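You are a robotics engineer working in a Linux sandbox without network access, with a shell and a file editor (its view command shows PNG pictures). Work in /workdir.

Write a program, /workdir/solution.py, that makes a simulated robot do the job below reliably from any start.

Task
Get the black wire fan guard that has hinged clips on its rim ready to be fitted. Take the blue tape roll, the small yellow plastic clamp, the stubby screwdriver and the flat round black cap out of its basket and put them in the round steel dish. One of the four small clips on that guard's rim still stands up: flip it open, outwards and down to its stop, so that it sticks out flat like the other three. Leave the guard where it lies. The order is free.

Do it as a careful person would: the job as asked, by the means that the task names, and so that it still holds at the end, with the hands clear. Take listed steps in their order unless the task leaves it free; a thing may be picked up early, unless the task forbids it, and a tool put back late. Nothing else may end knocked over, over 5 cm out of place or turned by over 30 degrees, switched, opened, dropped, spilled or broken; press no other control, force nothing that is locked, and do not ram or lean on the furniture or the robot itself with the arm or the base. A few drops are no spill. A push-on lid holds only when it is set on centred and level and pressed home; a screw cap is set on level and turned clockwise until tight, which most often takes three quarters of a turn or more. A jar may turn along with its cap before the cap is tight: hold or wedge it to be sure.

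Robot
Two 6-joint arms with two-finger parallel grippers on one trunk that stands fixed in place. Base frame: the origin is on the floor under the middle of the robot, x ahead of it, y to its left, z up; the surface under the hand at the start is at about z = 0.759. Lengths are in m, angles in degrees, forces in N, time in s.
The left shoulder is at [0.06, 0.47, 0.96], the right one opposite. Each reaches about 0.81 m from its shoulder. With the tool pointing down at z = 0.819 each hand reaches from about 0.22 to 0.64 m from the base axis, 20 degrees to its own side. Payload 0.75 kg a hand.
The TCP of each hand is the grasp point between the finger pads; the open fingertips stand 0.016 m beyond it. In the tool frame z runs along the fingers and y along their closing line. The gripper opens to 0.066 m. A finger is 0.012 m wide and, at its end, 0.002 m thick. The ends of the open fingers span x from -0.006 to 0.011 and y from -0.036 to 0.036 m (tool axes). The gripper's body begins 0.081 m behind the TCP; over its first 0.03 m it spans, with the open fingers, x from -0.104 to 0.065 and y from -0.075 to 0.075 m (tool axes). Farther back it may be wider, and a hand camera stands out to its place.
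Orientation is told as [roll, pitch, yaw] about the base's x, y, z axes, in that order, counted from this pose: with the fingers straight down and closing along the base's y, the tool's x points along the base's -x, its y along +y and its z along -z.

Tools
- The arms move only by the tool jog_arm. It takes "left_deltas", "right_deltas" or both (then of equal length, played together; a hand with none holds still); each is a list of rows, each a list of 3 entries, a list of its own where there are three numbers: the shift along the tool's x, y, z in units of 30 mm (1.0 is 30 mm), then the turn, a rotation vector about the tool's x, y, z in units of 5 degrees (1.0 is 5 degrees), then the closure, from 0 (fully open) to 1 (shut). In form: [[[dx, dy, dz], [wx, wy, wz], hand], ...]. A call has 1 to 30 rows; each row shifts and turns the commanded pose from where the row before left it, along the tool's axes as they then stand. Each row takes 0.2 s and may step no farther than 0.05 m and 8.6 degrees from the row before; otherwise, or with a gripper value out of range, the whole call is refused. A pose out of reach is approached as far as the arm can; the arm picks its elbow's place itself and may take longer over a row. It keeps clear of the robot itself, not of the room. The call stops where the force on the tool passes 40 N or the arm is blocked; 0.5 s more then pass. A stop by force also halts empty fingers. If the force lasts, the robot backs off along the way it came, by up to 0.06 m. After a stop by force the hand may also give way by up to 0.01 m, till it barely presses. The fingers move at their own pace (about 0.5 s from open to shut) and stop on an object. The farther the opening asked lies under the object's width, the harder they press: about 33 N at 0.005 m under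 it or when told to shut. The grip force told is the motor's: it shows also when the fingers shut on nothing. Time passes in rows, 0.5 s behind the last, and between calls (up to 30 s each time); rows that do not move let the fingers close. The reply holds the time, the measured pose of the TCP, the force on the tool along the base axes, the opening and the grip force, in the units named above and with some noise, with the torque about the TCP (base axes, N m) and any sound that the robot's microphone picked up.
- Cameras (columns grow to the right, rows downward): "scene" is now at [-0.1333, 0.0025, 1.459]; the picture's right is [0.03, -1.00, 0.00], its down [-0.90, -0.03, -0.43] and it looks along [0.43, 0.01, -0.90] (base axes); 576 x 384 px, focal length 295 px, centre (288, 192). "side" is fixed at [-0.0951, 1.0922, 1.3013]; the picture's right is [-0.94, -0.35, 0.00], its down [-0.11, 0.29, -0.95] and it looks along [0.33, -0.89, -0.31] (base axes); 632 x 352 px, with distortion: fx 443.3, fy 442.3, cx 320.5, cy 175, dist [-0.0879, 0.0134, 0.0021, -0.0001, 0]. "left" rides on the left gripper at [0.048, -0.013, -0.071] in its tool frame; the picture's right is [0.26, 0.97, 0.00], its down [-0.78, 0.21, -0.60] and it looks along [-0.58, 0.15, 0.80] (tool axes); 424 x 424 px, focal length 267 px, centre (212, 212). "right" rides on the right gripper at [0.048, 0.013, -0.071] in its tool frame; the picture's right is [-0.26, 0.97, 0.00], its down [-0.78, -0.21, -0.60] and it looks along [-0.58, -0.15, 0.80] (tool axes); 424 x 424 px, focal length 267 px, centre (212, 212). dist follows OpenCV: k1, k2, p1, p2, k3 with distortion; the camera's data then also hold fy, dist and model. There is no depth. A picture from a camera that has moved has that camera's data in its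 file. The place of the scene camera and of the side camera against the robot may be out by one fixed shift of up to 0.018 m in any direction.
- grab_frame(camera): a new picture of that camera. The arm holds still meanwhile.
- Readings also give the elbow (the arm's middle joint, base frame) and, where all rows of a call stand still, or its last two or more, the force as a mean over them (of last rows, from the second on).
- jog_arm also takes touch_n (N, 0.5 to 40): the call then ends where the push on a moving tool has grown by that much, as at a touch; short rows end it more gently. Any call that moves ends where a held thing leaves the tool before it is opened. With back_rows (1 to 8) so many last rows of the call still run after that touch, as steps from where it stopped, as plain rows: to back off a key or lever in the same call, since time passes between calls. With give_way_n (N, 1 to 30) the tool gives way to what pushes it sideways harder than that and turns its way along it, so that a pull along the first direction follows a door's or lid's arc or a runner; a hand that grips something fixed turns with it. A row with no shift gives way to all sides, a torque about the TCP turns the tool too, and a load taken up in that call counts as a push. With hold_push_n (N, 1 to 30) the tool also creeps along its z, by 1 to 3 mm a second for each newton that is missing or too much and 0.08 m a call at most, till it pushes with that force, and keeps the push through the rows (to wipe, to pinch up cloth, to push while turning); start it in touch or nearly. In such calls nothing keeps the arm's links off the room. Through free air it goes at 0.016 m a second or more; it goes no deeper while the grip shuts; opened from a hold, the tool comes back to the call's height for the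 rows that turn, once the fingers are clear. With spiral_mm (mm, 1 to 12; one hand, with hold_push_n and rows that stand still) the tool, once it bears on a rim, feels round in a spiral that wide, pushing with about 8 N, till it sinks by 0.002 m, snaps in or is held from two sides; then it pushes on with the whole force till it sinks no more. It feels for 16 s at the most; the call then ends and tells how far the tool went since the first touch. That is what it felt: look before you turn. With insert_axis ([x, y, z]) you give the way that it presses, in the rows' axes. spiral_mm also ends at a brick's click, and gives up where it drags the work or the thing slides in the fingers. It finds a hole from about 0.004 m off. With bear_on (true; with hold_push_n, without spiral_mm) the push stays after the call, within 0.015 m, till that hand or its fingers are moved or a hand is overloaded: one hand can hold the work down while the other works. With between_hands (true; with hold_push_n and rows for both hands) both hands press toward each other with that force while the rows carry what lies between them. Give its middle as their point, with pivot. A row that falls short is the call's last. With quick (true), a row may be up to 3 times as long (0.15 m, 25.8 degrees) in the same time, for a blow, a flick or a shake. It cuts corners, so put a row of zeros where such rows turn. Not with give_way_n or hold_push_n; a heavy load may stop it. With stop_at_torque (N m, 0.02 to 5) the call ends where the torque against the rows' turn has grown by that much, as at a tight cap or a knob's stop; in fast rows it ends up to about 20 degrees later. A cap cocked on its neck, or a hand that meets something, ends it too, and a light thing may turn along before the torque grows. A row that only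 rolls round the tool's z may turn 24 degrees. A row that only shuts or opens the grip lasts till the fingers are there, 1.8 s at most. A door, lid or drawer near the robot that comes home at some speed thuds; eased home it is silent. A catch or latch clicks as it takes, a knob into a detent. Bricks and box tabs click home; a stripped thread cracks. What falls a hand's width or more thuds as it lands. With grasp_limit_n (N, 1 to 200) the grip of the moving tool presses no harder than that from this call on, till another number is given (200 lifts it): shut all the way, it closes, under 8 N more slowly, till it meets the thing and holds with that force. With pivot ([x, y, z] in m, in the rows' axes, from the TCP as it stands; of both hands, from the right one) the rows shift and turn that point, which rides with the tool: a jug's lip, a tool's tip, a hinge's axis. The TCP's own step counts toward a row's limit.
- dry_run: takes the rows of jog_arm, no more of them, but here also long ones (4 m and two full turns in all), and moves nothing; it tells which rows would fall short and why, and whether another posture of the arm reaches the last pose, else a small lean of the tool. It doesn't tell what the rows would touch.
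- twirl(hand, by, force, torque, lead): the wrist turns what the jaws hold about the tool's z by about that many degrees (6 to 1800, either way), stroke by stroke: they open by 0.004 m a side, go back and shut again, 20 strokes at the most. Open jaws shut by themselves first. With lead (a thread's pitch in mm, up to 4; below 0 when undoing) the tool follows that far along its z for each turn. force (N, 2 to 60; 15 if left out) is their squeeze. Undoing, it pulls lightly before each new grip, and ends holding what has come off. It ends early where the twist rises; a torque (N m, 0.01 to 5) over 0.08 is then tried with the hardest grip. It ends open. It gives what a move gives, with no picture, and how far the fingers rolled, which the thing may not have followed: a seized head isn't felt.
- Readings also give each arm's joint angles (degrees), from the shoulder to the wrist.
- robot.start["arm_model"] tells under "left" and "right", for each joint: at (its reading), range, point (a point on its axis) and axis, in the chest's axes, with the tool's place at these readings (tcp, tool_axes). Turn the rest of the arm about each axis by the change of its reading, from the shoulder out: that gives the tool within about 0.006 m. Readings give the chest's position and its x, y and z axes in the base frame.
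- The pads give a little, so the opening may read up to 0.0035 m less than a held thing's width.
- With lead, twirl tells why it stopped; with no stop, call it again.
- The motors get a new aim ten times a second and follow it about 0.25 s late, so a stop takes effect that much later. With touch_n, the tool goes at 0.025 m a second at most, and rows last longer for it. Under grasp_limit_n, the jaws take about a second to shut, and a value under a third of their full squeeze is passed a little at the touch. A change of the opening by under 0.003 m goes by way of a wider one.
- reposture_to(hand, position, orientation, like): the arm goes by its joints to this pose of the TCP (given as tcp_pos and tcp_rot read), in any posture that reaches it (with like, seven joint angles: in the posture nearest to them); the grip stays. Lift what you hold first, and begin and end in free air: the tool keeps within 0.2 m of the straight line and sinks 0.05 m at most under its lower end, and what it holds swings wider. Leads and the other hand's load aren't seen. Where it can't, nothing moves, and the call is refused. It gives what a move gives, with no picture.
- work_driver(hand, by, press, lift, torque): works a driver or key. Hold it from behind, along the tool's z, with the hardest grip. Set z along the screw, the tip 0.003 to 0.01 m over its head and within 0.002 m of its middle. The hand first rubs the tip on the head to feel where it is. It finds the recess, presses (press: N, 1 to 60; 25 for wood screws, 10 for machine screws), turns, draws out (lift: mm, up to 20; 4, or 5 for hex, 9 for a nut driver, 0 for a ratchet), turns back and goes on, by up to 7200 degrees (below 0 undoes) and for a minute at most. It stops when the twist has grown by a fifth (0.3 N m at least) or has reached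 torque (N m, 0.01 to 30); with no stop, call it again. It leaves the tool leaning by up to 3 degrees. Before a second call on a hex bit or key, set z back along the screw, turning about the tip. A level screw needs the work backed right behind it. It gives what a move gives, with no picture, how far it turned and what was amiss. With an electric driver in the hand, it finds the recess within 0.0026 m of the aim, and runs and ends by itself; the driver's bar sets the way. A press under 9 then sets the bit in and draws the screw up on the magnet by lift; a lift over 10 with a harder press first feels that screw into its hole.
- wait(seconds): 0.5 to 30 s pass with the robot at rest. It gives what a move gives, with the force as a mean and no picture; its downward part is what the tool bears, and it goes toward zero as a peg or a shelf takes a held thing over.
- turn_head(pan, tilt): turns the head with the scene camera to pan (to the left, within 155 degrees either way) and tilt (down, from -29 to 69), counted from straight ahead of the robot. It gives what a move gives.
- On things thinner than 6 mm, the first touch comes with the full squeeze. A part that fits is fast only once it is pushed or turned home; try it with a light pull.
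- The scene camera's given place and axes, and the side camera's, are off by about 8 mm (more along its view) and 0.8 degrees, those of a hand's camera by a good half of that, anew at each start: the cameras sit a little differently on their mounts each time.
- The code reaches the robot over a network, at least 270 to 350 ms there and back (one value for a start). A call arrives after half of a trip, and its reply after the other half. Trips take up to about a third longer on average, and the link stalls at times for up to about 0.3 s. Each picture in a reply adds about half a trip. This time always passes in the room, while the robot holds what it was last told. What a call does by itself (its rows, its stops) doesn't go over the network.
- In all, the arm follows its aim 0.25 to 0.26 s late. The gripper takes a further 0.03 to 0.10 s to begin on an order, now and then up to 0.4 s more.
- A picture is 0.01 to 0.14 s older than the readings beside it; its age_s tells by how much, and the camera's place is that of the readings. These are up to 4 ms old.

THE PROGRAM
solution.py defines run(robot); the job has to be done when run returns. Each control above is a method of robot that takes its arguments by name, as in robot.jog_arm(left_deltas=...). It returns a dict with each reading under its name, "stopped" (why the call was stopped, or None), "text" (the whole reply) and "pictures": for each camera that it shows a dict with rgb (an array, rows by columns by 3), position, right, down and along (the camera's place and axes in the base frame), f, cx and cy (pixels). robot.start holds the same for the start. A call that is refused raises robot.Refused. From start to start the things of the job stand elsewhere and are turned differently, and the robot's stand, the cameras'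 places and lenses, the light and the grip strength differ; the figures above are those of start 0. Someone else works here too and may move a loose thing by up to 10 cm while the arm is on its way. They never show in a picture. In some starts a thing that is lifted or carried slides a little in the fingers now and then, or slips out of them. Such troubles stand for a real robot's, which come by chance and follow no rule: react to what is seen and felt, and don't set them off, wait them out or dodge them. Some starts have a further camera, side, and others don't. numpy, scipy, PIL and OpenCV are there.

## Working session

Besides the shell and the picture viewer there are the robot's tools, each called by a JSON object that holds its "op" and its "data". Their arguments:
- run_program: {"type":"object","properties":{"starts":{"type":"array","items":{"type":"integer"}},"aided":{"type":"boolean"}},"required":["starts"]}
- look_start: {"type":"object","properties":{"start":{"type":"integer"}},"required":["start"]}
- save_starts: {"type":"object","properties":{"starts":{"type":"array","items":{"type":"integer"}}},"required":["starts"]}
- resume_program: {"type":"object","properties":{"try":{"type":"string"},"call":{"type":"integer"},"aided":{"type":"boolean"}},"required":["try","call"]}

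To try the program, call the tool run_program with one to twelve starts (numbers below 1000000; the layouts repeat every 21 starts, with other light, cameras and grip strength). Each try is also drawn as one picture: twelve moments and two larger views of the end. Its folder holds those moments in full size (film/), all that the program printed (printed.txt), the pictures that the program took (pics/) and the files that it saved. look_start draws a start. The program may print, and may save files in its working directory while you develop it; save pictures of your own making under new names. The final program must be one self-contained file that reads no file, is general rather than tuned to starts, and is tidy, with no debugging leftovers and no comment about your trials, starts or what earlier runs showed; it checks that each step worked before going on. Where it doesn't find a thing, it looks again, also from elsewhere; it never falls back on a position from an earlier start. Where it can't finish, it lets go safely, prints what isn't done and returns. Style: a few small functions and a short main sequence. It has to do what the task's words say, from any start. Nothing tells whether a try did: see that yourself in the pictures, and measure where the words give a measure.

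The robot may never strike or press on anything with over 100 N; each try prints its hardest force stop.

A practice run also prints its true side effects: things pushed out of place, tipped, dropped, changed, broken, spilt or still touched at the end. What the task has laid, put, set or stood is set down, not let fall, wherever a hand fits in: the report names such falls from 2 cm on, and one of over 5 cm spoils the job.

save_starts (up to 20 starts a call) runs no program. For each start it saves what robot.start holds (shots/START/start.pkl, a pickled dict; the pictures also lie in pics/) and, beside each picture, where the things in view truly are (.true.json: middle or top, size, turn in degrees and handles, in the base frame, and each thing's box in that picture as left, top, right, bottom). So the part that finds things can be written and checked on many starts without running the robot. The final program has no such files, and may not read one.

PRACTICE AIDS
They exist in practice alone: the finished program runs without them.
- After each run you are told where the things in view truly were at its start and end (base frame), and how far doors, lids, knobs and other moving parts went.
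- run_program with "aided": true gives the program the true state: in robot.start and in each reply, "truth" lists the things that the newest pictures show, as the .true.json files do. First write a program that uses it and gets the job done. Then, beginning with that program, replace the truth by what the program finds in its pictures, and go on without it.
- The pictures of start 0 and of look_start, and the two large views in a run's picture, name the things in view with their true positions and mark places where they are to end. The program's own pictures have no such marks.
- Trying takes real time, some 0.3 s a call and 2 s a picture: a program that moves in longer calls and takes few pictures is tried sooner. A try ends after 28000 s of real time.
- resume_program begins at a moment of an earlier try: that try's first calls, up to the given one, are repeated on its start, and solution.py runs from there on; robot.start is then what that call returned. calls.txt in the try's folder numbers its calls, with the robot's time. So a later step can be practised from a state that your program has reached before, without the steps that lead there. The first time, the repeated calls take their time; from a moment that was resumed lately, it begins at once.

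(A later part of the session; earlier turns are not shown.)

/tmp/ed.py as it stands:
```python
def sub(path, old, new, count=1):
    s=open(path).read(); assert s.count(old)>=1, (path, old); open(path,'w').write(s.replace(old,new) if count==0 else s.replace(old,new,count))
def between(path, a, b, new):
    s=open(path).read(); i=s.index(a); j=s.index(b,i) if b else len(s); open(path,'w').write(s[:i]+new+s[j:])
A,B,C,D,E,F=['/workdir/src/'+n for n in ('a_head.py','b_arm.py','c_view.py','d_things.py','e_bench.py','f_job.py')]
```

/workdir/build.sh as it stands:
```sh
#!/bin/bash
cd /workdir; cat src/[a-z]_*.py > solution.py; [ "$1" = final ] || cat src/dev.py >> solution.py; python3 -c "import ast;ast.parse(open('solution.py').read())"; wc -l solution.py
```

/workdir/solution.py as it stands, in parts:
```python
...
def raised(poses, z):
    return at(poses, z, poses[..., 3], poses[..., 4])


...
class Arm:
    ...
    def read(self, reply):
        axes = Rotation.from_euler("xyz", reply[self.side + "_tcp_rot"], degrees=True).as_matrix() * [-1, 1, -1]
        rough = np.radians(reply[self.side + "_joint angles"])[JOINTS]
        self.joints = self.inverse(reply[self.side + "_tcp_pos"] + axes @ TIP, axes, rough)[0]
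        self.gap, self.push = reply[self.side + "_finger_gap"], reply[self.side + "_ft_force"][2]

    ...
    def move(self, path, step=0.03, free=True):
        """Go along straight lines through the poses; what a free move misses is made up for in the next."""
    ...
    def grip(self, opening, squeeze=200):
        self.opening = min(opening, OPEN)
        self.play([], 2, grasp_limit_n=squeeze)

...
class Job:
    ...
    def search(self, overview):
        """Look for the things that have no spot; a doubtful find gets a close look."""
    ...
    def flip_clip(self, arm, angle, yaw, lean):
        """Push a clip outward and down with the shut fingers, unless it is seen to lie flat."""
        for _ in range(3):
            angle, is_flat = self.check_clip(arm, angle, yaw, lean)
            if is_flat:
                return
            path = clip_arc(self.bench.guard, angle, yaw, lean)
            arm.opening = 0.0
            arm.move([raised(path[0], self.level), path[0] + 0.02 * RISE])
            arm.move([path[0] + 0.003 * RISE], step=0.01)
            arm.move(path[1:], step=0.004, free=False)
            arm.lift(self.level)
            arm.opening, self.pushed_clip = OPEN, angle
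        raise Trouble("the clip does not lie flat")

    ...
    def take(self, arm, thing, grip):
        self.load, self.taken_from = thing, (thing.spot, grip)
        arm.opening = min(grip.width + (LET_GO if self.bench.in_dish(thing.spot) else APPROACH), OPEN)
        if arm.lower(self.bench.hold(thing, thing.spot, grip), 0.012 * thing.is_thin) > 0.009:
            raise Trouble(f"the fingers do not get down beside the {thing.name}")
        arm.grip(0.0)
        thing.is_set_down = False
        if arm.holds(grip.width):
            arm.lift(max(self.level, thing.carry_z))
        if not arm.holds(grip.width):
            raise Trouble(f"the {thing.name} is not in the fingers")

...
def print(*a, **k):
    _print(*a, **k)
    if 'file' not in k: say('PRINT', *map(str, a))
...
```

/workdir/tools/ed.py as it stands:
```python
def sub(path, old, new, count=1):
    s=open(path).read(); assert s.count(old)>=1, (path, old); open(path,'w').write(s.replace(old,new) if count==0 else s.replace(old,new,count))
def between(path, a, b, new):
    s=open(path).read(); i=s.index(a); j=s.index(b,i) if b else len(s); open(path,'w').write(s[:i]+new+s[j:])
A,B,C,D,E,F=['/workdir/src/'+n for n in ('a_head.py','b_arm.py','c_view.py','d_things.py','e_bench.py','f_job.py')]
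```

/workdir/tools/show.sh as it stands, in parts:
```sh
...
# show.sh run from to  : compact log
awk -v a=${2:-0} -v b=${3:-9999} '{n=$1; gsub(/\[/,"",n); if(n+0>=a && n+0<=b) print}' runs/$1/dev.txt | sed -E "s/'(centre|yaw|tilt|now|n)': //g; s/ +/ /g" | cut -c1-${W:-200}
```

{"op": "run_program", "data": {"starts": [136,137,138,139,140,141,142,143,144,145,146,147]}}

```text
start 136: the program ran to its end; ended at 574 s after 290 calls; force stops 0; side effects: none; picture: runs/027_start136/film.png
truly, at the start (base frame, m): base cap middle [0.45, 0.13, 0.768], turned -90.0 degrees; steel parts dish middle [0.379, -0.132, 0.78], turned -131.0 degrees; plain yoke clamp middle [0.37, 0.13, 0.767], turned -45.0 degrees; insulating tape middle [0.36, 0.21, 0.773], turned -90.0 degrees; stubby screwdriver middle [0.44, 0.21, 0.779], turned 0.0 degrees; left front guard clip middle [0.377, 0.049, 0.815], turned to 0.0 degrees (shut 0.0, open 90.0); left back guard clip middle [0.3, 0.272, 0.797], turned to 90.0 degrees (shut 0.0, open 90.0); right back guard clip middle [0.468, 0.311, 0.797], turned to 90.0 degrees (shut 0.0, open 90.0); rear fan guard middle [0.41, 0.18, 0.784], turned 0.0 degrees; right front guard clip middle [0.549, 0.145, 0.797], turned to 90.0 degrees (shut 0.0, open 90.0); long self-tapping screw middle [0.679, 0.16, 0.763], turned -154.0 degrees
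truly, at the end (base frame, m): base cap middle [0.41, -0.103, 0.777], turned -106.0 degrees; steel parts dish middle [0.384, -0.127, 0.78], turned -135.0 degrees; plain yoke clamp middle [0.361, -0.155, 0.777], turned -131.0 degrees; insulating tape middle [0.407, -0.142, 0.788], turned 179.0 degrees; stubby screwdriver middle [0.353, -0.129, 0.79], turned -89.0 degrees; left front guard clip middle [0.376, 0.041, 0.797], turned to 90.0 degrees (shut 0.0, open 90.0); left back guard clip middle [0.3, 0.271, 0.797], turned to 90.0 degrees (shut 0.0, open 90.0); right back guard clip middle [0.468, 0.311, 0.797], turned to 90.0 degrees (shut 0.0, open 90.0); fan propeller middle [0.632, -0.651, 0.778], turned -90.0 degrees; rear fan guard middle [0.41, 0.181, 0.784], turned 0.0 degrees
truly, parts that move: left front guard clip turns from 0 (shut) to 90 (open) degrees: 0 at the start, 0 to 90 on the way, 90 at the end; left back guard clip turns from 0 (shut) to 90 (open) degrees: 90 at the start, 90 to 90 on the way, 90 at the end; right back guard clip turns from 0 (shut) to 90 (open) degrees: 90 at the start, 90 to 90 on the way, 90 at the end; right front guard clip turns from 0 (shut) to 90 (open) degrees: 90 at the start, 90 to 90 on the way, 90 at the end; meter switch turns from 0 (shut) to 90 (open) degrees: 0 at the start, 0 to 0 on the way, 0 at the end
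Trouble: the left arm stopped: stopped in row 5 (left hand): the held thing left the tool; the commanded pose is now the measured one
Trouble: the yellow clamp is not in the fingers
Trouble: the left arm stopped: stopped in row 8 (left hand): the held thing left the tool; the commanded pose is now the measured one
Done.

start 137: the program ran to its end; ended at 473 s after 246 calls; force stops 0; side effects: none; picture: runs/027_start137/film.png
truly, at the start (base frame, m): base cap middle [0.45, 0.13, 0.768], turned -90.0 degrees; steel parts dish middle [0.458, -0.091, 0.78], turned -82.0 degrees; plain yoke clamp middle [0.37, 0.13, 0.767], turned -45.0 degrees; insulating tape middle [0.36, 0.21, 0.773], turned -90.0 degrees; stubby screwdriver middle [0.44, 0.21, 0.779], turned 0.0 degrees; left front guard clip middle [0.377, 0.049, 0.815], turned to 0.0 degrees (shut 0.0, open 90.0); left back guard clip middle [0.301, 0.272, 0.797], turned to 90.0 degrees (shut 0.0, open 90.0); rear fan guard middle [0.41, 0.18, 0.784], turned 0.0 degrees; right back guard clip middle [0.468, 0.311, 0.797], turned to 90.0 degrees (shut 0.0, open 90.0); right front guard clip middle [0.549, 0.145, 0.797], turned to 90.0 degrees (shut 0.0, open 90.0)
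truly, at the end (base frame, m): base cap middle [0.486, -0.068, 0.777], turned -136.0 degrees; steel parts dish middle [0.458, -0.091, 0.78], turned -82.0 degrees; plain yoke clamp middle [0.425, -0.112, 0.776], turned 74.0 degrees; insulating tape middle [0.482, -0.112, 0.787], turned -151.0 degrees; stubby screwdriver middle [0.432, -0.09, 0.79], turned -104.0 degrees; left front guard clip middle [0.374, 0.041, 0.797], turned to 90.0 degrees (shut 0.0, open 90.0); left back guard clip middle [0.298, 0.272, 0.797], turned to 90.0 degrees (shut 0.0, open 90.0); right back guard clip middle [0.466, 0.311, 0.797], turned to 90.0 degrees (shut 0.0, open 90.0); rear fan guard middle [0.408, 0.181, 0.784], turned 0.0 degrees; fan propeller middle [0.632, -0.651, 0.778], turned -90.0 degrees
truly, parts that move: left front guard clip turns from 0 (shut) to 90 (open) degrees: 0 at the start, 0 to 90 on the way, 90 at the end; left back guard clip turns from 0 (shut) to 90 (open) degrees: 90 at the start, 90 to 90 on the way, 90 at the end; right back guard clip turns from 0 (shut) to 90 (open) degrees: 90 at the start, 90 to 90 on the way, 90 at the end; right front guard clip turns from 0 (shut) to 90 (open) degrees: 90 at the start, 90 to 90 on the way, 90 at the end; meter switch turns from 0 (shut) to 90 (open) degrees: 0 at the start, 0 to 0 on the way, 0 at the end
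Trouble: the yellow clamp is not in the fingers
Done.

start 138: the program ran to its end; ended at 632 s after 297 calls; force stops 0; side effects: none; picture: runs/027_start138/film.png
truly, at the start (base frame, m): base cap middle [0.45, 0.18, 0.768], turned -90.0 degrees; steel parts dish middle [0.48, -0.035, 0.78], turned 47.0 degrees; plain yoke clamp middle [0.37, 0.18, 0.767], turned -45.0 degrees; insulating tape middle [0.36, 0.26, 0.773], turned -90.0 degrees; stubby screwdriver middle [0.44, 0.26, 0.779], turned 0.0 degrees; left front guard clip middle [0.377, 0.099, 0.815], turned to 0.0 degrees (shut 0.0, open 90.0); left back guard clip middle [0.3, 0.322, 0.797], turned to 90.0 degrees (shut 0.0, open 90.0); rear fan guard middle [0.41, 0.23, 0.784], turned 0.0 degrees; right back guard clip middle [0.468, 0.361, 0.797], turned to 90.0 degrees (shut 0.0, open 90.0); right front guard clip middle [0.549, 0.195, 0.797], turned to 90.0 degrees (shut 0.0, open 90.0)
truly, at the end (base frame, m): base cap middle [0.503, -0.054, 0.777], turned -120.0 degrees; steel parts dish middle [0.48, -0.035, 0.78], turned 47.0 degrees; plain yoke clamp middle [0.452, -0.013, 0.777], turned -29.0 degrees; insulating tape middle [0.469, -0.056, 0.788], turned -101.0 degrees; stubby screwdriver middle [0.474, -0.004, 0.79], turned -167.0 degrees; left front guard clip middle [0.382, 0.091, 0.797], turned to 90.0 degrees (shut 0.0, open 90.0); left back guard clip middle [0.293, 0.317, 0.797], turned to 90.0 degrees (shut 0.0, open 90.0); right back guard clip middle [0.459, 0.366, 0.797], turned to 90.0 degrees (shut 0.0, open 90.0); rear fan guard middle [0.408, 0.232, 0.784], turned 3.0 degrees; fan propeller middle [0.632, -0.601, 0.778], turned -90.0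 degrees
truly, parts that move: left front guard clip turns from 0 (shut) to 90 (open) degrees: 0 at the start, 0 to 90 on the way, 90 at the end; left back guard clip turns from 0 (shut) to 90 (open) degrees: 90 at the start, 90 to 90 on the way, 90 at the end; right back guard clip turns from 0 (shut) to 90 (open) degrees: 90 at the start, 90 to 90 on the way, 90 at the end; right front guard clip turns from 0 (shut) to 90 (open) degrees: 90 at the start, 90 to 90 on the way, 90 at the end; meter switch turns from 0 (shut) to 90 (open) degrees: 0 at the start, 0 to 0 on the way, 0 at the end
Trouble: the black cap is not where it was
Trouble: the right arm stopped: stopped in row 9 (right hand): the held thing left the tool; the commanded pose is now the measured one
Done.

start 139: the program ran to its end; ended at 334 s after 172 calls; force stops 0; side effects: none; picture: runs/027_start139/film.png
truly, at the start (base frame, m): base cap middle [0.4, 0.18, 0.768], turned -90.0 degrees; steel parts dish middle [0.429, -0.068, 0.78], turned -2.0 degrees; plain yoke clamp middle [0.32, 0.18, 0.767], turned -45.0 degrees; insulating tape middle [0.31, 0.26, 0.773], turned -90.0 degrees; stubby screwdriver middle [0.39, 0.26, 0.779], turned 0.0 degrees; left front guard clip middle [0.327, 0.099, 0.815], turned to 0.0 degrees (shut 0.0, open 90.0); right back guard clip middle [0.418, 0.361, 0.797], turned to 90.0 degrees (shut 0.0, open 90.0); left back guard clip middle [0.251, 0.322, 0.797], turned to 90.0 degrees (shut 0.0, open 90.0); rear fan guard middle [0.36, 0.23, 0.784], turned 0.0 degrees; right front guard clip middle [0.499, 0.195, 0.797], turned to 90.0 degrees (shut 0.0, open 90.0); motor screw middle [0.669, 0.197, 0.763], turned 93.0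 degrees; meter switch middle [0.616, -0.31, 0.782], turned to 0.0 degrees (shut 0.0, open 90.0)
truly, at the end (base frame, m): base cap middle [0.452, -0.043, 0.777], turned -166.0 degrees; steel parts dish middle [0.429, -0.067, 0.78], turned -2.0 degrees; plain yoke clamp middle [0.395, -0.09, 0.776], turned -77.0 degrees; insulating tape middle [0.453, -0.087, 0.787], turned -73.0 degrees; stubby screwdriver middle [0.408, -0.067, 0.789], turned -89.0 degrees; left front guard clip middle [0.329, 0.091, 0.797], turned to 90.0 degrees (shut 0.0, open 90.0); right back guard clip middle [0.414, 0.363, 0.797], turned to 90.0 degrees (shut 0.0, open 90.0); left back guard clip middle [0.247, 0.32, 0.797], turned to 90.0 degrees (shut 0.0, open 90.0); fan propeller middle [0.582, -0.601, 0.778], turned -90.0 degrees; rear fan guard middle [0.36, 0.232, 0.784], turned 2.0 degrees; meter switch middle [0.616, -0.31, 0.782], turned to 0.0 degrees (shut 0.0, open 90.0); right front guard clip middle [0.499, 0.201, 0.797], turned to 90.0 degrees (shut 0.0, open 90.0)
truly, parts that move: left front guard clip turns from 0 (shut) to 90 (open) degrees: 0 at the start, 0 to 90 on the way, 90 at the end; right back guard clip turns from 0 (shut) to 90 (open) degrees: 90 at the start, 90 to 90 on the way, 90 at the end; left back guard clip turns from 0 (shut) to 90 (open) degrees: 90 at the start, 90 to 90 on the way, 90 at the end; right front guard clip turns from 0 (shut) to 90 (open) degrees: 90 at the start, 90 to 90 on the way, 90 at the end; meter switch turns from 0 (shut) to 90 (open) degrees: 0 at the start, 0 to 0 on the way, 0 at the end
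Done.

start 140: the program ran to its end; ended at 467 s after 245 calls; force stops 0; side effects: none; picture: runs/027_start140/film.png
truly, at the start (base frame, m): base cap middle [0.45, 0.13, 0.768], turned -90.0 degrees; steel parts dish middle [0.424, -0.14, 0.78], turned 37.0 degrees; plain yoke clamp middle [0.37, 0.13, 0.767], turned -45.0 degrees; insulating tape middle [0.36, 0.21, 0.773], turned -90.0 degrees; stubby screwdriver middle [0.44, 0.21, 0.779], turned 0.0 degrees; left front guard clip middle [0.377, 0.049, 0.815], turned to 0.0 degrees (shut 0.0, open 90.0); left back guard clip middle [0.301, 0.272, 0.797], turned to 90.0 degrees (shut 0.0, open 90.0); rear fan guard middle [0.41, 0.18, 0.784], turned 0.0 degrees; right back guard clip middle [0.468, 0.311, 0.797], turned to 90.0 degrees (shut 0.0, open 90.0); right front guard clip middle [0.549, 0.145, 0.797], turned to 90.0 degrees (shut 0.0, open 90.0)
truly, at the end (base frame, m): base cap middle [0.395, -0.16, 0.777], turned -120.0 degrees; steel parts dish middle [0.424, -0.14, 0.78], turned 37.0 degrees; plain yoke clamp middle [0.45, -0.108, 0.776], turned -177.0 degrees; insulating tape middle [0.439, -0.158, 0.787], turned -150.0 degrees; stubby screwdriver middle [0.429, -0.108, 0.79], turned 1.0 degrees; left front guard clip middle [0.387, 0.044, 0.797], turned to 90.0 degrees (shut 0.0, open 90.0); left back guard clip middle [0.301, 0.27, 0.797], turned to 90.0 degrees (shut 0.0, open 90.0); right back guard clip middle [0.466, 0.317, 0.797], turned to 90.0 degrees (shut 0.0, open 90.0); fan propeller middle [0.632, -0.651, 0.778], turned -90.0 degrees; rear fan guard middle [0.415, 0.184, 0.784], turned 3.0 degrees
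truly, parts that move: left front guard clip turns from 0 (shut) to 90 (open) degrees: 0 at the start, 0 to 90 on the way, 90 at the end; left back guard clip turns from 0 (shut) to 90 (open) degrees: 90 at the start, 90 to 90 on the way, 90 at the end; right back guard clip turns from 0 (shut) to 90 (open) degrees: 90 at the start, 90 to 90 on the way, 90 at the end; right front guard clip turns from 0 (shut) to 90 (open) degrees: 90 at the start, 90 to 90 on the way, 90 at the end; meter switch turns from 0 (shut) to 90 (open) degrees: 0 at the start, 0 to 0 on the way, 0 at the end
Trouble: the yellow clamp is not in the fingers
Done.

start 141: the program ran to its end; ended at 404 s after 213 calls; force stops 0; side effects: none; picture: runs/027_start141/film.png
truly, at the start (base frame, m): base cap middle [0.45, 0.13, 0.768], turned -90.0 degrees; steel parts dish middle [0.431, -0.13, 0.78], turned -75.0 degrees; plain yoke clamp middle [0.37, 0.13, 0.767], turned -45.0 degrees; insulating tape middle [0.36, 0.21, 0.773], turned -90.0 degrees; stubby screwdriver middle [0.44, 0.21, 0.779], turned 0.0 degrees; left front guard clip middle [0.377, 0.049, 0.815], turned to 0.0 degrees (shut 0.0, open 90.0); right back guard clip middle [0.468, 0.311, 0.797], turned to 90.0 degrees (shut 0.0, open 90.0); rear fan guard middle [0.41, 0.18, 0.784], turned 0.0 degrees; right front guard clip middle [0.549, 0.145, 0.797], turned to 90.0 degrees (shut 0.0, open 90.0); motor screw middle [0.719, 0.147, 0.763], turned 93.0 degrees
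truly, at the end (base frame, m): base cap middle [0.434, -0.164, 0.777], turned -65.0 degrees; steel parts dish middle [0.431, -0.13, 0.78], turned -75.0 degrees; plain yoke clamp middle [0.434, -0.089, 0.777], turned -89.0 degrees; insulating tape middle [0.455, -0.136, 0.788], turned -119.0 degrees; stubby screwdriver middle [0.414, -0.103, 0.79], turned 45.0 degrees; left front guard clip middle [0.379, 0.04, 0.797], turned to 90.0 degrees (shut 0.0, open 90.0); rear fan guard middle [0.409, 0.18, 0.784], turned 2.0 degrees; fan propeller middle [0.632, -0.651, 0.778], turned -90.0 degrees
truly, parts that move: left front guard clip turns from 0 (shut) to 90 (open) degrees: 0 at the start, 0 to 90 on the way, 90 at the end; right back guard clip turns from 0 (shut) to 90 (open) degrees: 90 at the start, 90 to 90 on the way, 90 at the end; right front guard clip turns from 0 (shut) to 90 (open) degrees: 90 at the start, 90 to 90 on the way, 90 at the end; meter switch turns from 0 (shut) to 90 (open) degrees: 0 at the start, 0 to 0 on the way, 0 at the end; left back guard clip turns from 0 (shut) to 90 (open) degrees: 90 at the start, 90 to 90 on the way, 90 at the end
Done.

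start 142: the program ran to its end; ended at 409 s after 218 calls; force stops 0; side effects: none; picture: runs/027_start142/film.png
truly, at the start (base frame, m): base cap middle [0.45, 0.13, 0.768], turned -90.0 degrees; steel parts dish middle [0.393, -0.161, 0.78], turned 166.0 degrees; plain yoke clamp middle [0.37, 0.13, 0.767], turned -45.0 degrees; insulating tape middle [0.36, 0.21, 0.773], turned -90.0 degrees; stubby screwdriver middle [0.44, 0.21, 0.779], turned 0.0 degrees; left front guard clip middle [0.377, 0.049, 0.815], turned to 0.0 degrees (shut 0.0, open 90.0); left back guard clip middle [0.3, 0.272, 0.797], turned to 90.0 degrees (shut 0.0, open 90.0); right back guard clip middle [0.468, 0.311, 0.797], turned to 90.0 degrees (shut 0.0, open 90.0); rear fan guard middle [0.41, 0.18, 0.784], turned 0.0 degrees; right front guard clip middle [0.549, 0.145, 0.797], turned to 90.0 degrees (shut 0.0, open 90.0)
truly, at the end (base frame, m): base cap middle [0.367, -0.185, 0.777], turned -111.0 degrees; steel parts dish middle [0.393, -0.161, 0.78], turned 165.0 degrees; plain yoke clamp middle [0.423, -0.133, 0.777], turned -106.0 degrees; insulating tape middle [0.407, -0.18, 0.788], turned -160.0 degrees; stubby screwdriver middle [0.401, -0.129, 0.79], turned -2.0 degrees; left front guard clip middle [0.381, 0.041, 0.797], turned to 90.0 degrees (shut 0.0, open 90.0); left back guard clip middle [0.295, 0.268, 0.797], turned to 90.0 degrees (shut 0.0, open 90.0); right back guard clip middle [0.461, 0.314, 0.797], turned to 90.0 degrees (shut 0.0, open 90.0); rear fan guard middle [0.409, 0.181, 0.784], turned 3.0 degrees; fan propeller middle [0.632, -0.651, 0.778], turned -90.0 degrees
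truly, parts that move: left front guard clip turns from 0 (shut) to 90 (open) degrees: 0 at the start, 0 to 90 on the way, 90 at the end; left back guard clip turns from 0 (shut) to 90 (open) degrees: 90 at the start, 90 to 90 on the way, 90 at the end; right back guard clip turns from 0 (shut) to 90 (open) degrees: 90 at the start, 90 to 90 on the way, 90 at the end; right front guard clip turns from 0 (shut) to 90 (open) degrees: 90 at the start, 90 to 90 on the way, 90 at the end; meter switch turns from 0 (shut) to 90 (open) degrees: 0 at the start, 0 to 0 on the way, 0 at the end
Done.

start 143: the program ran to its end; ended at 404 s after 214 calls; force stops 0; side effects: none; picture: runs/027_start143/film.png
truly, at the start (base frame, m): base cap middle [0.4, 0.18, 0.768], turned -90.0 degrees; steel parts dish middle [0.411, -0.115, 0.78], turned 106.0 degrees; plain yoke clamp middle [0.32, 0.18, 0.767], turned -45.0 degrees; insulating tape middle [0.31, 0.26, 0.773], turned -90.0 degrees; stubby screwdriver middle [0.39, 0.26, 0.779], turned 0.0 degrees; left front guard clip middle [0.327, 0.099, 0.815], turned to 0.0 degrees (shut 0.0, open 90.0); left back guard clip middle [0.251, 0.322, 0.797], turned to 90.0 degrees (shut 0.0, open 90.0); rear fan guard middle [0.36, 0.23, 0.784], turned 0.0 degrees; right back guard clip middle [0.418, 0.361, 0.797], turned to 90.0 degrees (shut 0.0, open 90.0); right front guard clip middle [0.499, 0.195, 0.797], turned to 90.0 degrees (shut 0.0, open 90.0)
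truly, at the end (base frame, m): base cap middle [0.432, -0.089, 0.777], turned -159.0 degrees; steel parts dish middle [0.41, -0.114, 0.78], turned 104.0 degrees; plain yoke clamp middle [0.381, -0.14, 0.776], turned -93.0 degrees; insulating tape middle [0.431, -0.128, 0.788], turned -76.0 degrees; stubby screwdriver middle [0.382, -0.115, 0.79], turned -89.0 degrees; left front guard clip middle [0.325, 0.091, 0.797], turned to 90.0 degrees (shut 0.0, open 90.0); left back guard clip middle [0.253, 0.323, 0.797], turned to 90.0 degrees (shut 0.0, open 90.0); right back guard clip middle [0.421, 0.36, 0.797], turned to 90.0 degrees (shut 0.0, open 90.0); rear fan guard middle [0.361, 0.23, 0.784], turned -1.0 degrees; fan propeller middle [0.582, -0.601, 0.778], turned -90.0 degrees; right front guard clip middle [0.5, 0.194, 0.797], turned to 90.0 degrees (shut 0.0, open 90.0)
truly, parts that move: left front guard clip turns from 0 (shut) to 90 (open) degrees: 0 at the start, 0 to 90 on the way, 90 at the end; left back guard clip turns from 0 (shut) to 90 (open) degrees: 90 at the start, 90 to 90 on the way, 90 at the end; right back guard clip turns from 0 (shut) to 90 (open) degrees: 90 at the start, 90 to 90 on the way, 90 at the end; right front guard clip turns from 0 (shut) to 90 (open) degrees: 90 at the start, 90 to 90 on the way, 90 at the end; meter switch turns from 0 (shut) to 90 (open) degrees: 0 at the start, 0 to 0 on the way, 0 at the end
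Done.

start 144: the program ran to its end; ended at 545 s after 284 calls; force stops 0; side effects: none; picture: runs/027_start144/film.png
truly, at the start (base frame, m): base cap middle [0.45, 0.08, 0.768], turned -90.0 degrees; steel parts dish middle [0.358, -0.114, 0.78], turned -96.0 degrees; plain yoke clamp middle [0.37, 0.08, 0.767], turned -45.0 degrees; insulating tape middle [0.36, 0.16, 0.773], turned -90.0 degrees; stubby screwdriver middle [0.44, 0.16, 0.779], turned 0.0 degrees; left front guard clip middle [0.377, -0.001, 0.815], turned to 0.0 degrees (shut 0.0, open 90.0); left back guard clip middle [0.301, 0.222, 0.797], turned to 90.0 degrees (shut 0.0, open 90.0); rear fan guard middle [0.41, 0.13, 0.784], turned 0.0 degrees; right back guard clip middle [0.468, 0.261, 0.797], turned to 90.0 degrees (shut 0.0, open 90.0); right front guard clip middle [0.549, 0.095, 0.797], turned to 90.0 degrees (shut 0.0, open 90.0)
truly, at the end (base frame, m): base cap middle [0.397, -0.175, 0.777], turned -90.0 degrees; steel parts dish middle [0.376, -0.205, 0.78], turned -98.0 degrees; plain yoke clamp middle [0.354, -0.242, 0.777], turned -137.0 degrees; insulating tape middle [0.401, -0.213, 0.788], turned -144.0 degrees; stubby screwdriver middle [0.356, -0.216, 0.79], turned -76.0 degrees; left front guard clip middle [0.379, -0.011, 0.797], turned to 90.0 degrees (shut 0.0, open 90.0); left back guard clip middle [0.297, 0.218, 0.797], turned to 90.0 degrees (shut 0.0, open 90.0); right back guard clip middle [0.464, 0.262, 0.797], turned to 90.0 degrees (shut 0.0, open 90.0)
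truly, parts that move: left front guard clip turns from 0 (shut) to 90 (open) degrees: 0 at the start, 0 to 90 on the way, 90 at the end; left back guard clip turns from 0 (shut) to 90 (open) degrees: 90 at the start, 90 to 90 on the way, 90 at the end; right back guard clip turns from 0 (shut) to 90 (open) degrees: 90 at the start, 90 to 90 on the way, 90 at the end; right front guard clip turns from 0 (shut) to 90 (open) degrees: 90 at the start, 90 to 90 on the way, 90 at the end; meter switch turns from 0 (shut) to 90 (open) degrees: 0 at the start, 0 to 0 on the way, 0 at the end
Trouble: the dish is not where it was
Trouble: the right arm stopped: stopped in row 10 (right hand): the held thing left the tool; the commanded pose is now the measured one
Done.

start 145: the program ran to its end; ended at 421 s after 215 calls; force stops 0; side effects: none; picture: runs/027_start145/film.png
truly, at the start (base frame, m): base cap middle [0.45, 0.13, 0.768], turned -90.0 degrees; steel parts dish middle [0.353, -0.182, 0.78], turned -34.0 degrees; plain yoke clamp middle [0.37, 0.13, 0.767], turned -45.0 degrees; insulating tape middle [0.36, 0.21, 0.773], turned -90.0 degrees; stubby screwdriver middle [0.44, 0.21, 0.779], turned 0.0 degrees; left front guard clip middle [0.377, 0.049, 0.815], turned to 0.0 degrees (shut 0.0, open 90.0); left back guard clip middle [0.301, 0.272, 0.797], turned to 90.0 degrees (shut 0.0, open 90.0); rear fan guard middle [0.41, 0.18, 0.784], turned 0.0 degrees; right back guard clip middle [0.468, 0.311, 0.797], turned to 90.0 degrees (shut 0.0, open 90.0); right front guard clip middle [0.549, 0.145, 0.797], turned to 90.0 degrees (shut 0.0, open 90.0)
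truly, at the end (base frame, m): base cap middle [0.386, -0.171, 0.777], turned -139.0 degrees; steel parts dish middle [0.354, -0.182, 0.78], turned -34.0 degrees; plain yoke clamp middle [0.317, -0.188, 0.777], turned -133.0 degrees; insulating tape middle [0.351, -0.154, 0.788], turned 171.0 degrees; stubby screwdriver middle [0.334, -0.206, 0.79], turned 151.0 degrees; left front guard clip middle [0.378, 0.041, 0.797], turned to 90.0 degrees (shut 0.0, open 90.0); left back guard clip middle [0.298, 0.27, 0.797], turned to 90.0 degrees (shut 0.0, open 90.0); right back guard clip middle [0.465, 0.312, 0.797], turned to 90.0 degrees (shut 0.0, open 90.0); fan propeller middle [0.632, -0.651, 0.778], turned -90.0 degrees; rear fan guard middle [0.409, 0.181, 0.784], turned 1.0 degrees; meter switch middle [0.666, -0.36, 0.782], turned to 0.0 degrees (shut 0.0, open 90.0)
truly, parts that move: left front guard clip turns from 0 (shut) to 90 (open) degrees: 0 at the start, 0 to 90 on the way, 90 at the end; left back guard clip turns from 0 (shut) to 90 (open) degrees: 90 at the start, 90 to 90 on the way, 90 at the end; right back guard clip turns from 0 (shut) to 90 (open) degrees: 90 at the start, 90 to 90 on the way, 90 at the end; right front guard clip turns from 0 (shut) to 90 (open) degrees: 90 at the start, 90 to 90 on the way, 90 at the end; meter switch turns from 0 (shut) to 90 (open) degrees: 0 at the start, 0 to 0 on the way, 0 at the end
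Done.

start 146: the program ran to its end; ended at 260 s after 127 calls; force stops 0; side effects: none; picture: runs/027_start146/film.png
truly, at the start (base frame, m): base cap middle [0.45, 0.18, 0.768], turned -90.0 degrees; steel parts dish middle [0.39, -0.05, 0.78], turned -20.0 degrees; plain yoke clamp middle [0.37, 0.18, 0.767], turned -45.0 degrees; insulating tape middle [0.36, 0.26, 0.773], turned -90.0 degrees; stubby screwdriver middle [0.44, 0.26, 0.779], turned 0.0 degrees; left front guard clip middle [0.377, 0.099, 0.815], turned to 0.0 degrees (shut 0.0, open 90.0); left back guard clip middle [0.301, 0.322, 0.797], turned to 90.0 degrees (shut 0.0, open 90.0); right back guard clip middle [0.468, 0.361, 0.797], turned to 90.0 degrees (shut 0.0, open 90.0); rear fan guard middle [0.41, 0.23, 0.784], turned 0.0 degrees; right front guard clip middle [0.549, 0.195, 0.797], turned to 90.0 degrees (shut 0.0, open 90.0)
truly, at the end (base frame, m): base cap middle [0.379, -0.019, 0.777], turned -76.0 degrees; steel parts dish middle [0.39, -0.05, 0.78], turned -19.0 degrees; plain yoke clamp middle [0.368, -0.083, 0.776], turned -110.0 degrees; insulating tape middle [0.363, -0.044, 0.79], turned -87.0 degrees; stubby screwdriver middle [0.414, -0.06, 0.79], turned -91.0 degrees; left front guard clip middle [0.376, 0.091, 0.797], turned to 90.0 degrees (shut 0.0, open 90.0); left back guard clip middle [0.302, 0.322, 0.797], turned to 90.0 degrees (shut 0.0, open 90.0); right back guard clip middle [0.47, 0.359, 0.797], turned to 90.0 degrees (shut 0.0, open 90.0); fan propeller middle [0.632, -0.601, 0.778], turned -90.0 degrees; rear fan guard middle [0.411, 0.23, 0.784], turned 0.0 degrees
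truly, parts that move: left front guard clip turns from 0 (shut) to 90 (open) degrees: 0 at the start, 0 to 90 on the way, 90 at the end; left back guard clip turns from 0 (shut) to 90 (open) degrees: 90 at the start, 90 to 90 on the way, 90 at the end; right back guard clip turns from 0 (shut) to 90 (open) degrees: 90 at the start, 90 to 90 on the way, 90 at the end; right front guard clip turns from 0 (shut) to 90 (open) degrees: 90 at the start, 90 to 90 on the way, 90 at the end; meter switch turns from 0 (shut) to 90 (open) degrees: 0 at the start, 0 to 0 on the way, 0 at the end
Done.

start 147: the program ran to its end; ended at 451 s after 238 calls; force stops 0; side effects: none; picture: runs/027_start147/film.png
truly, at the start (base frame, m): base cap middle [0.4, 0.18, 0.768], turned -90.0 degrees; steel parts dish middle [0.338, -0.155, 0.78], turned -89.0 degrees; plain yoke clamp middle [0.32, 0.18, 0.767], turned -45.0 degrees; insulating tape middle [0.31, 0.26, 0.773], turned -90.0 degrees; stubby screwdriver middle [0.39, 0.26, 0.779], turned 0.0 degrees; left front guard clip middle [0.327, 0.099, 0.815], turned to 0.0 degrees (shut 0.0, open 90.0); left back guard clip middle [0.251, 0.322, 0.797], turned to 90.0 degrees (shut 0.0, open 90.0); right back guard clip middle [0.418, 0.361, 0.797], turned to 90.0 degrees (shut 0.0, open 90.0); rear fan guard middle [0.36, 0.23, 0.784], turned 0.0 degrees; right front guard clip middle [0.499, 0.195, 0.797], turned to 90.0 degrees (shut 0.0, open 90.0); meter switch middle [0.616, -0.31, 0.782], turned to 0.0 degrees (shut 0.0, open 90.0)
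truly, at the end (base frame, m): base cap middle [0.314, -0.179, 0.777], turned -76.0 degrees; steel parts dish middle [0.338, -0.155, 0.78], turned -89.0 degrees; plain yoke clamp middle [0.367, -0.127, 0.777], turned -90.0 degrees; insulating tape middle [0.351, -0.175, 0.788], turned -117.0 degrees; stubby screwdriver middle [0.341, -0.127, 0.79], turned -3.0 degrees; left front guard clip middle [0.329, 0.096, 0.797], turned to 90.0 degrees (shut 0.0, open 90.0); left back guard clip middle [0.259, 0.328, 0.797], turned to 90.0 degrees (shut 0.0, open 90.0); right back guard clip middle [0.427, 0.363, 0.797], turned to 90.0 degrees (shut 0.0, open 90.0); rear fan guard middle [0.366, 0.234, 0.784], turned -1.0 degrees; fan propeller middle [0.582, -0.601, 0.778], turned -90.0 degrees; right front guard clip middle [0.504, 0.196, 0.797], turned to 90.0 degrees (shut 0.0, open 90.0)
truly, parts that move: left front guard clip turns from 0 (shut) to 90 (open) degrees: 0 at the start, 0 to 90 on the way, 90 at the end; left back guard clip turns from 0 (shut) to 90 (open) degrees: 90 at the start, 90 to 90 on the way, 90 at the end; right back guard clip turns from 0 (shut) to 90 (open) degrees: 90 at the start, 90 to 90 on the way, 90 at the end; right front guard clip turns from 0 (shut) to 90 (open) degrees: 90 at the start, 90 to 90 on the way, 90 at the end; meter switch turns from 0 (shut) to 90 (open) degrees: 0 at the start, 0 to 0 on the way, 0 at the end
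Trouble: the yellow clamp is not where it was
Done.
```

```bash
cd /workdir; head -c 600 runs/027_start137/printed.txt; echo; f() { grep -v " mv \|rings\|clips\|CAL\| dish \|CHART\|0.064 ->" runs/$1/dev.txt | sed -E "s/'(centre|yaw|tilt|now|n)': //g; s/ +/ /g; s/ \{\}//g" | cut -c1-140; }; for r in 136 137 140 138 144; do echo == $r; f 027_start$r | grep -v "STOPPED" | grep -B4 -A7 "PRINT Trouble" | grep -v "seek \(tape\|stubby\).* 0.16 "; done
```

```text
Trouble: the yellow clamp is not in the fingers
Done.

== 136
[23 53s] PLAN black cap (left (0.049 0 0 0.0 0.2 0) [0.4484 0.1368 4.7124] [ 0.341 -0.006 10.9956])
[25 57s] seek black cap [0.4484 0.1368 4.7124] 0.05 -> ([0.4492 0.138 4.7124] 0.8394)
[31 67s] lower left 3.1
[32 68s] grip left 0.0 0.0483
[35 76s] PRINT Trouble: the left arm stopped: stopped in row 5 (left hand): the held thing left the tool; the commanded pose is now the meas
[36 77s] grip left 0.007 0.0061
[51 112s] seek yellow clamp [0.41 0.188 0. ] 0.16 -> ([0.3672 0.1392 5.3978] 0.8111)
[51 112s] seek black cap [0.41 0.188 0. ] 0.16 -> ([0.4528 0.2924 0. ] 0.2597)
[51 112s] seek black cap [0.41 0.188 0. ] 0.16 -> ([0.4044 0.184 0. ] 0.3698)
[53 119s] seek black cap [0.4044 0.184 0. ] 0.05 -> ([0.4036 0.1868 0. ] 0.3925)
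--
[105 210s] PLAN yellow clamp (right (0.014 0 0 3.1416 0.0 0) [0.3025 0.019 4.4214] [ 0.3403 -0.155 3.8978])
[108 220s] seek yellow clamp [0.3025 0.019 4.4214] 0.05 -> ([ 0.2977 0.021 10.5928] 0.7628)
[117 234s] lower right -6.0
[118 236s] grip right 0.0 0.0
[118 236s] PRINT Trouble: the yellow clamp is not in the fingers
[119 237s] grip right 0.007 0.0061
[134 272s] seek yellow clamp [0.41 0.188 0. ] 0.16 -> ([0.33 0.202 0. ] 0.0008)
[134 272s] seek yellow clamp [0.41 0.188 0. ] 0.16 -> ([0.274 0.122 0. ] 0.0)
[134 272s] seek yellow clamp [0.3895 0.0315 0. ] 0.38 -> ([ 0.3759 -0.0093 0.8236] 0.3152)
[137 284s] seek yellow clamp [ 0.3759 -0.0093 0.8236] 0.05 -> ([ 0.3611 -0.0033 1.2354] 0.7539)
--
[163 324s] PLAN stubby screwdriver (left (0.035 0 0 0.0 0.0 0) [0.4208 0.2184 0. ] [ 0.315 0.006 10.7338])
[166 333s] seek stubby screwdriver [0.4208 0.2184 0. ] 0.05 -> ([0.4188 0.222 0. ] 0.891)
[171 342s] lower left 1.2
[172 343s] grip left 0.0 0.033
[173 346s] PRINT Trouble: the left arm stopped: stopped in row 8 (left hand): the held thing left the tool; the commanded pose is now the me
[174 347s] grip left 0.007 0.0061
[189 380s] PLAN stubby screwdriver (left (0.035 0 0 0.0 0.2 0) [0.418 0.216 0.05 ] [ 0.315 0.0065 10.7338])
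[191 385s] seek stubby screwdriver [0.418 0.216 0.05 ] 0.05 -> ([ 0.4168 0.2184 -0. ] 0.8681)
[196 394s] lower left 0.4
[197 396s] grip left 0.0 0.0333
== 137
[71 136s] PLAN yellow clamp (left (0.014 0 0 0.0 0.0 0) [0.3832 0.164 5.4478] [0.3475 0.027 4.6832])
[74 145s] seek yellow clamp [0.3832 0.164 5.4478] 0.05 -> ([0.3752 0.1688 5.4478] 0.9033)
[81 156s] lower left 0.2
[82 157s] grip left 0.0 0.0
[82 157s] PRINT Trouble: the yellow clamp is not in the fingers
[83 159s] grip left 0.007 0.006
[98 192s] seek yellow clamp [0.424 0.214 0. ] 0.16 -> ([0.464 0.15 5.5978] 0.8511)
[98 192s] PLAN yellow clamp (left (0.014 0 0 0.0 0.4 0) [0.464 0.15 5.5978] [0.3595 0.0055 5.7304])
[100 200s] seek yellow clamp [0.464 0.15 5.5978] 0.05 -> ([0.47 0.1568 5.6478] 0.9121)
[107 211s] lower left 1.2
== 140
[90 168s] PLAN yellow clamp (right (0.014 0 0 3.1416 0.0 0) [ 0.3325 -0.002 4.4798] [ 0.441 -0.1083 4.7416])
[93 179s] seek yellow clamp [ 0.3325 -0.002 4.4798] 0.05 -> ([0.3357 0.002 4.4798] 0.8213)
[100 190s] lower right 0.8
[101 191s] grip right 0.0 0.0
[101 191s] PRINT Trouble: the yellow clamp is not in the fingers
[102 192s] grip right 0.007 0.0062
[117 226s] seek yellow clamp [0.41 0.188 0. ] 0.16 -> ([0.274 0.104 0. ] 0.0)
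[117 226s] seek yellow clamp [0.41 0.188 0. ] 0.16 -> ([0.3264 0.07 1.609 ] 0.5449)
[119 232s] seek yellow clamp [0.3264 0.07 1.609 ] 0.05 -> ([0.3196 0.0692 1.359 ] 0.8167)
[119 232s] PLAN yellow clamp (right (0.014 0 0 0.0 0.4 0) [0.3196 0.0692 1.359 ] [ 0.445 -0.1073 6.3124])
== 138
[40 81s] lower left 4.8
[41 82s] grip left 0.0554 0.0552
[42 84s] PLAN black cap (right (0.049 0 0 0.0 0.4 0) [0.3425 0.011 7.3304] [ 0.501 -0.0654 6.2832])
[45 94s] seek black cap [0.3425 0.011 7.3304] 0.05 -> ([ 0.3505 -0.037 7.3304] 0.1981)
[45 94s] PRINT Trouble: the black cap is not where it was
[59 126s] seek yellow clamp [0.406 0.218 0. ] 0.16 -> ([0.362 0.1712 5.3978] 0.85)
[59 126s] seek black cap [0.406 0.218 0. ] 0.16 -> ([0.406 0.2148 0. ] 0.2898)
[59 126s] seek black cap [0.406 0.218 0. ] 0.16 -> ([0.4016 0.2168 0. ] 0.3699)
[61 133s] seek black cap [0.4016 0.2168 0. ] 0.05 -> ([0.4024 0.2216 0. ] 0.4077)
[61 133s] seek black cap [0.443 0.086 0. ] 0.38 -> ([ 0.3242 -0.086 0. ] 0.9525)
--
[191 428s] PLAN stubby screwdriver (right (0.006 0.04 0 3.1416 0.4 6) [0.3538 0.0122 4.2388] [ 0.493 -0.015 3.4034])
[193 431s] seek stubby screwdriver [0.3538 0.0122 4.2388] 0.05 -> ([0.3546 0.0122 4.2388] 0.8315)
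[198 439s] lower right 1.4
[199 441s] grip right 0.0 0.0051
[200 443s] PRINT Trouble: the right arm stopped: stopped in row 9 (right hand): the held thing left the tool; the commanded pose is now the 
[201 445s] grip right 0.007 0.0059
[218 482s] seek stubby screwdriver [0.4016 0.258 0.1618] 0.05 -> ([0.4024 0.2624 0.2118] 0.4188)
[220 485s] seek stubby screwdriver [0.3744 0.208 5.1242] 0.05 -> ([0.374 0.2116 5.0742] 0.4377)
[220 485s] seek stubby screwdriver [0.4415 0.0865 0. ] 0.38 -> ([ 0.3379 -0.0039 4.1888] 0.5152)
== 144
[177 332s] PLAN stubby screwdriver (right (0.035 0 0 3.1416 0.0 0) [ 0.3435 -0.071 10.7338] [ 0.3578 -0.2061 4.9742])
[180 342s] seek stubby screwdriver [ 0.3435 -0.071 10.7338] 0.05 -> ([ 0.3475 -0.0714 10.6838] 0.936)
[185 350s] lower right 0.1
[186 352s] grip right 0.0 0.0328
[187 354s] PRINT Trouble: the right arm stopped: stopped in row 10 (right hand): the held thing left the tool; the commanded pose is now the
[188 356s] grip right 0.007 0.006
[205 394s] seek stubby screwdriver [0.4156 0.1592 0.1618] 0.05 -> ([0.4132 0.1612 0.2618] 0.4471)
[207 397s] seek stubby screwdriver [0.3876 0.1072 5.136 ] 0.05 -> ([0.386 0.1072 4.986 ] 0.4377)
[207 397s] seek stubby screwdriver [ 0.404 -0.046 0. ] 0.38 -> ([ 0.3528 -0.0692 4.4006] 0.6214)
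```

```bash
cd /workdir && python3 - <<'E'
exec(open('/workdir/tools/ed.py').read())
sub(F,"            arm.opening = 0.0\n            arm.move([raised(path[0], self.level)","            arm.grip(0.0)\n            arm.move([raised(path[0], self.level)")
E
./build.sh final; awk 'length>120' solution.py; python3 - <<'E'
import ast,re
src=open('/workdir/solution.py').read(); t=ast.parse(src)
names=[n.name for n in ast.walk(t) if isinstance(n,(ast.FunctionDef,ast.ClassDef))]+[x.id for n in t.body if isinstance(n,ast.Assign) for tg in n.targets for x in ast.walk(tg) if isinstance(x,ast.Name)]
print('unused:',[n for n in names if len(re.findall(r'\b'+n+r'\b',src))<2])
print('longest:',sorted(((n.end_lineno-n.lineno+1,n.name) for n in ast.walk(t) if isinstance(n,ast.FunctionDef)),reverse=True)[:6])
print([l for l in src.split('\n') if re.search(r'open\(|pickle|truth|print\(',l)])
E
cp -r src old/src_028; md5sum solution.py; tail -32 solution.py
```

```text
1087 solution.py
unused: ['run']
longest: [(30, 'trace_ring'), (28, 'chart'), (22, 'calibrate_lens'), (22, '__init__'), (20, 'play'), (19, 'fit_rings')]
['        print("Trouble:", trouble)', '    print("Not done: " + "; ".join(job.undone()) if job.undone() else "Done.")']
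7040a2ea674186c4de7d357b2da7b8c2  solution.py
        for _ in range(30):
            waiting = [thing for thing in bench.unstored() if thing.spot is not None and thing.failures < 8]
            if not waiting:
                break
            self.advance(waiting[0])
        if bench.missing() and self.searches < 3:
            raise Trouble(f"the {bench.missing()[0].name} is not to be seen")

    def undone(self):
        left = [f"the {thing.name} is not laid in the dish" for thing in self.bench.unstored()]
        return left + ["the clip is not open"] * (not self.clip_is_open)


def attempt(robot, *steps):
    """Run steps till one goes wrong; tells whether none did."""
    try:
        for step in steps:
            step()
    except (Trouble, robot.Refused) as trouble:
        print("Trouble:", trouble)
        return False
    return True


def run(robot):
    job = Job(robot)
    for _ in range(14):
        clip_first = [job.open_clip] * (job.clip_tries < 3 and not job.clip_is_open)
        if attempt(robot, job.free_hands, job.survey, *clip_first, job.move_things, job.open_clip):
            break
    attempt(robot, job.free_hands, job.park)
    print("Not done: " + "; ".join(job.undone()) if job.undone() else "Done.")
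```

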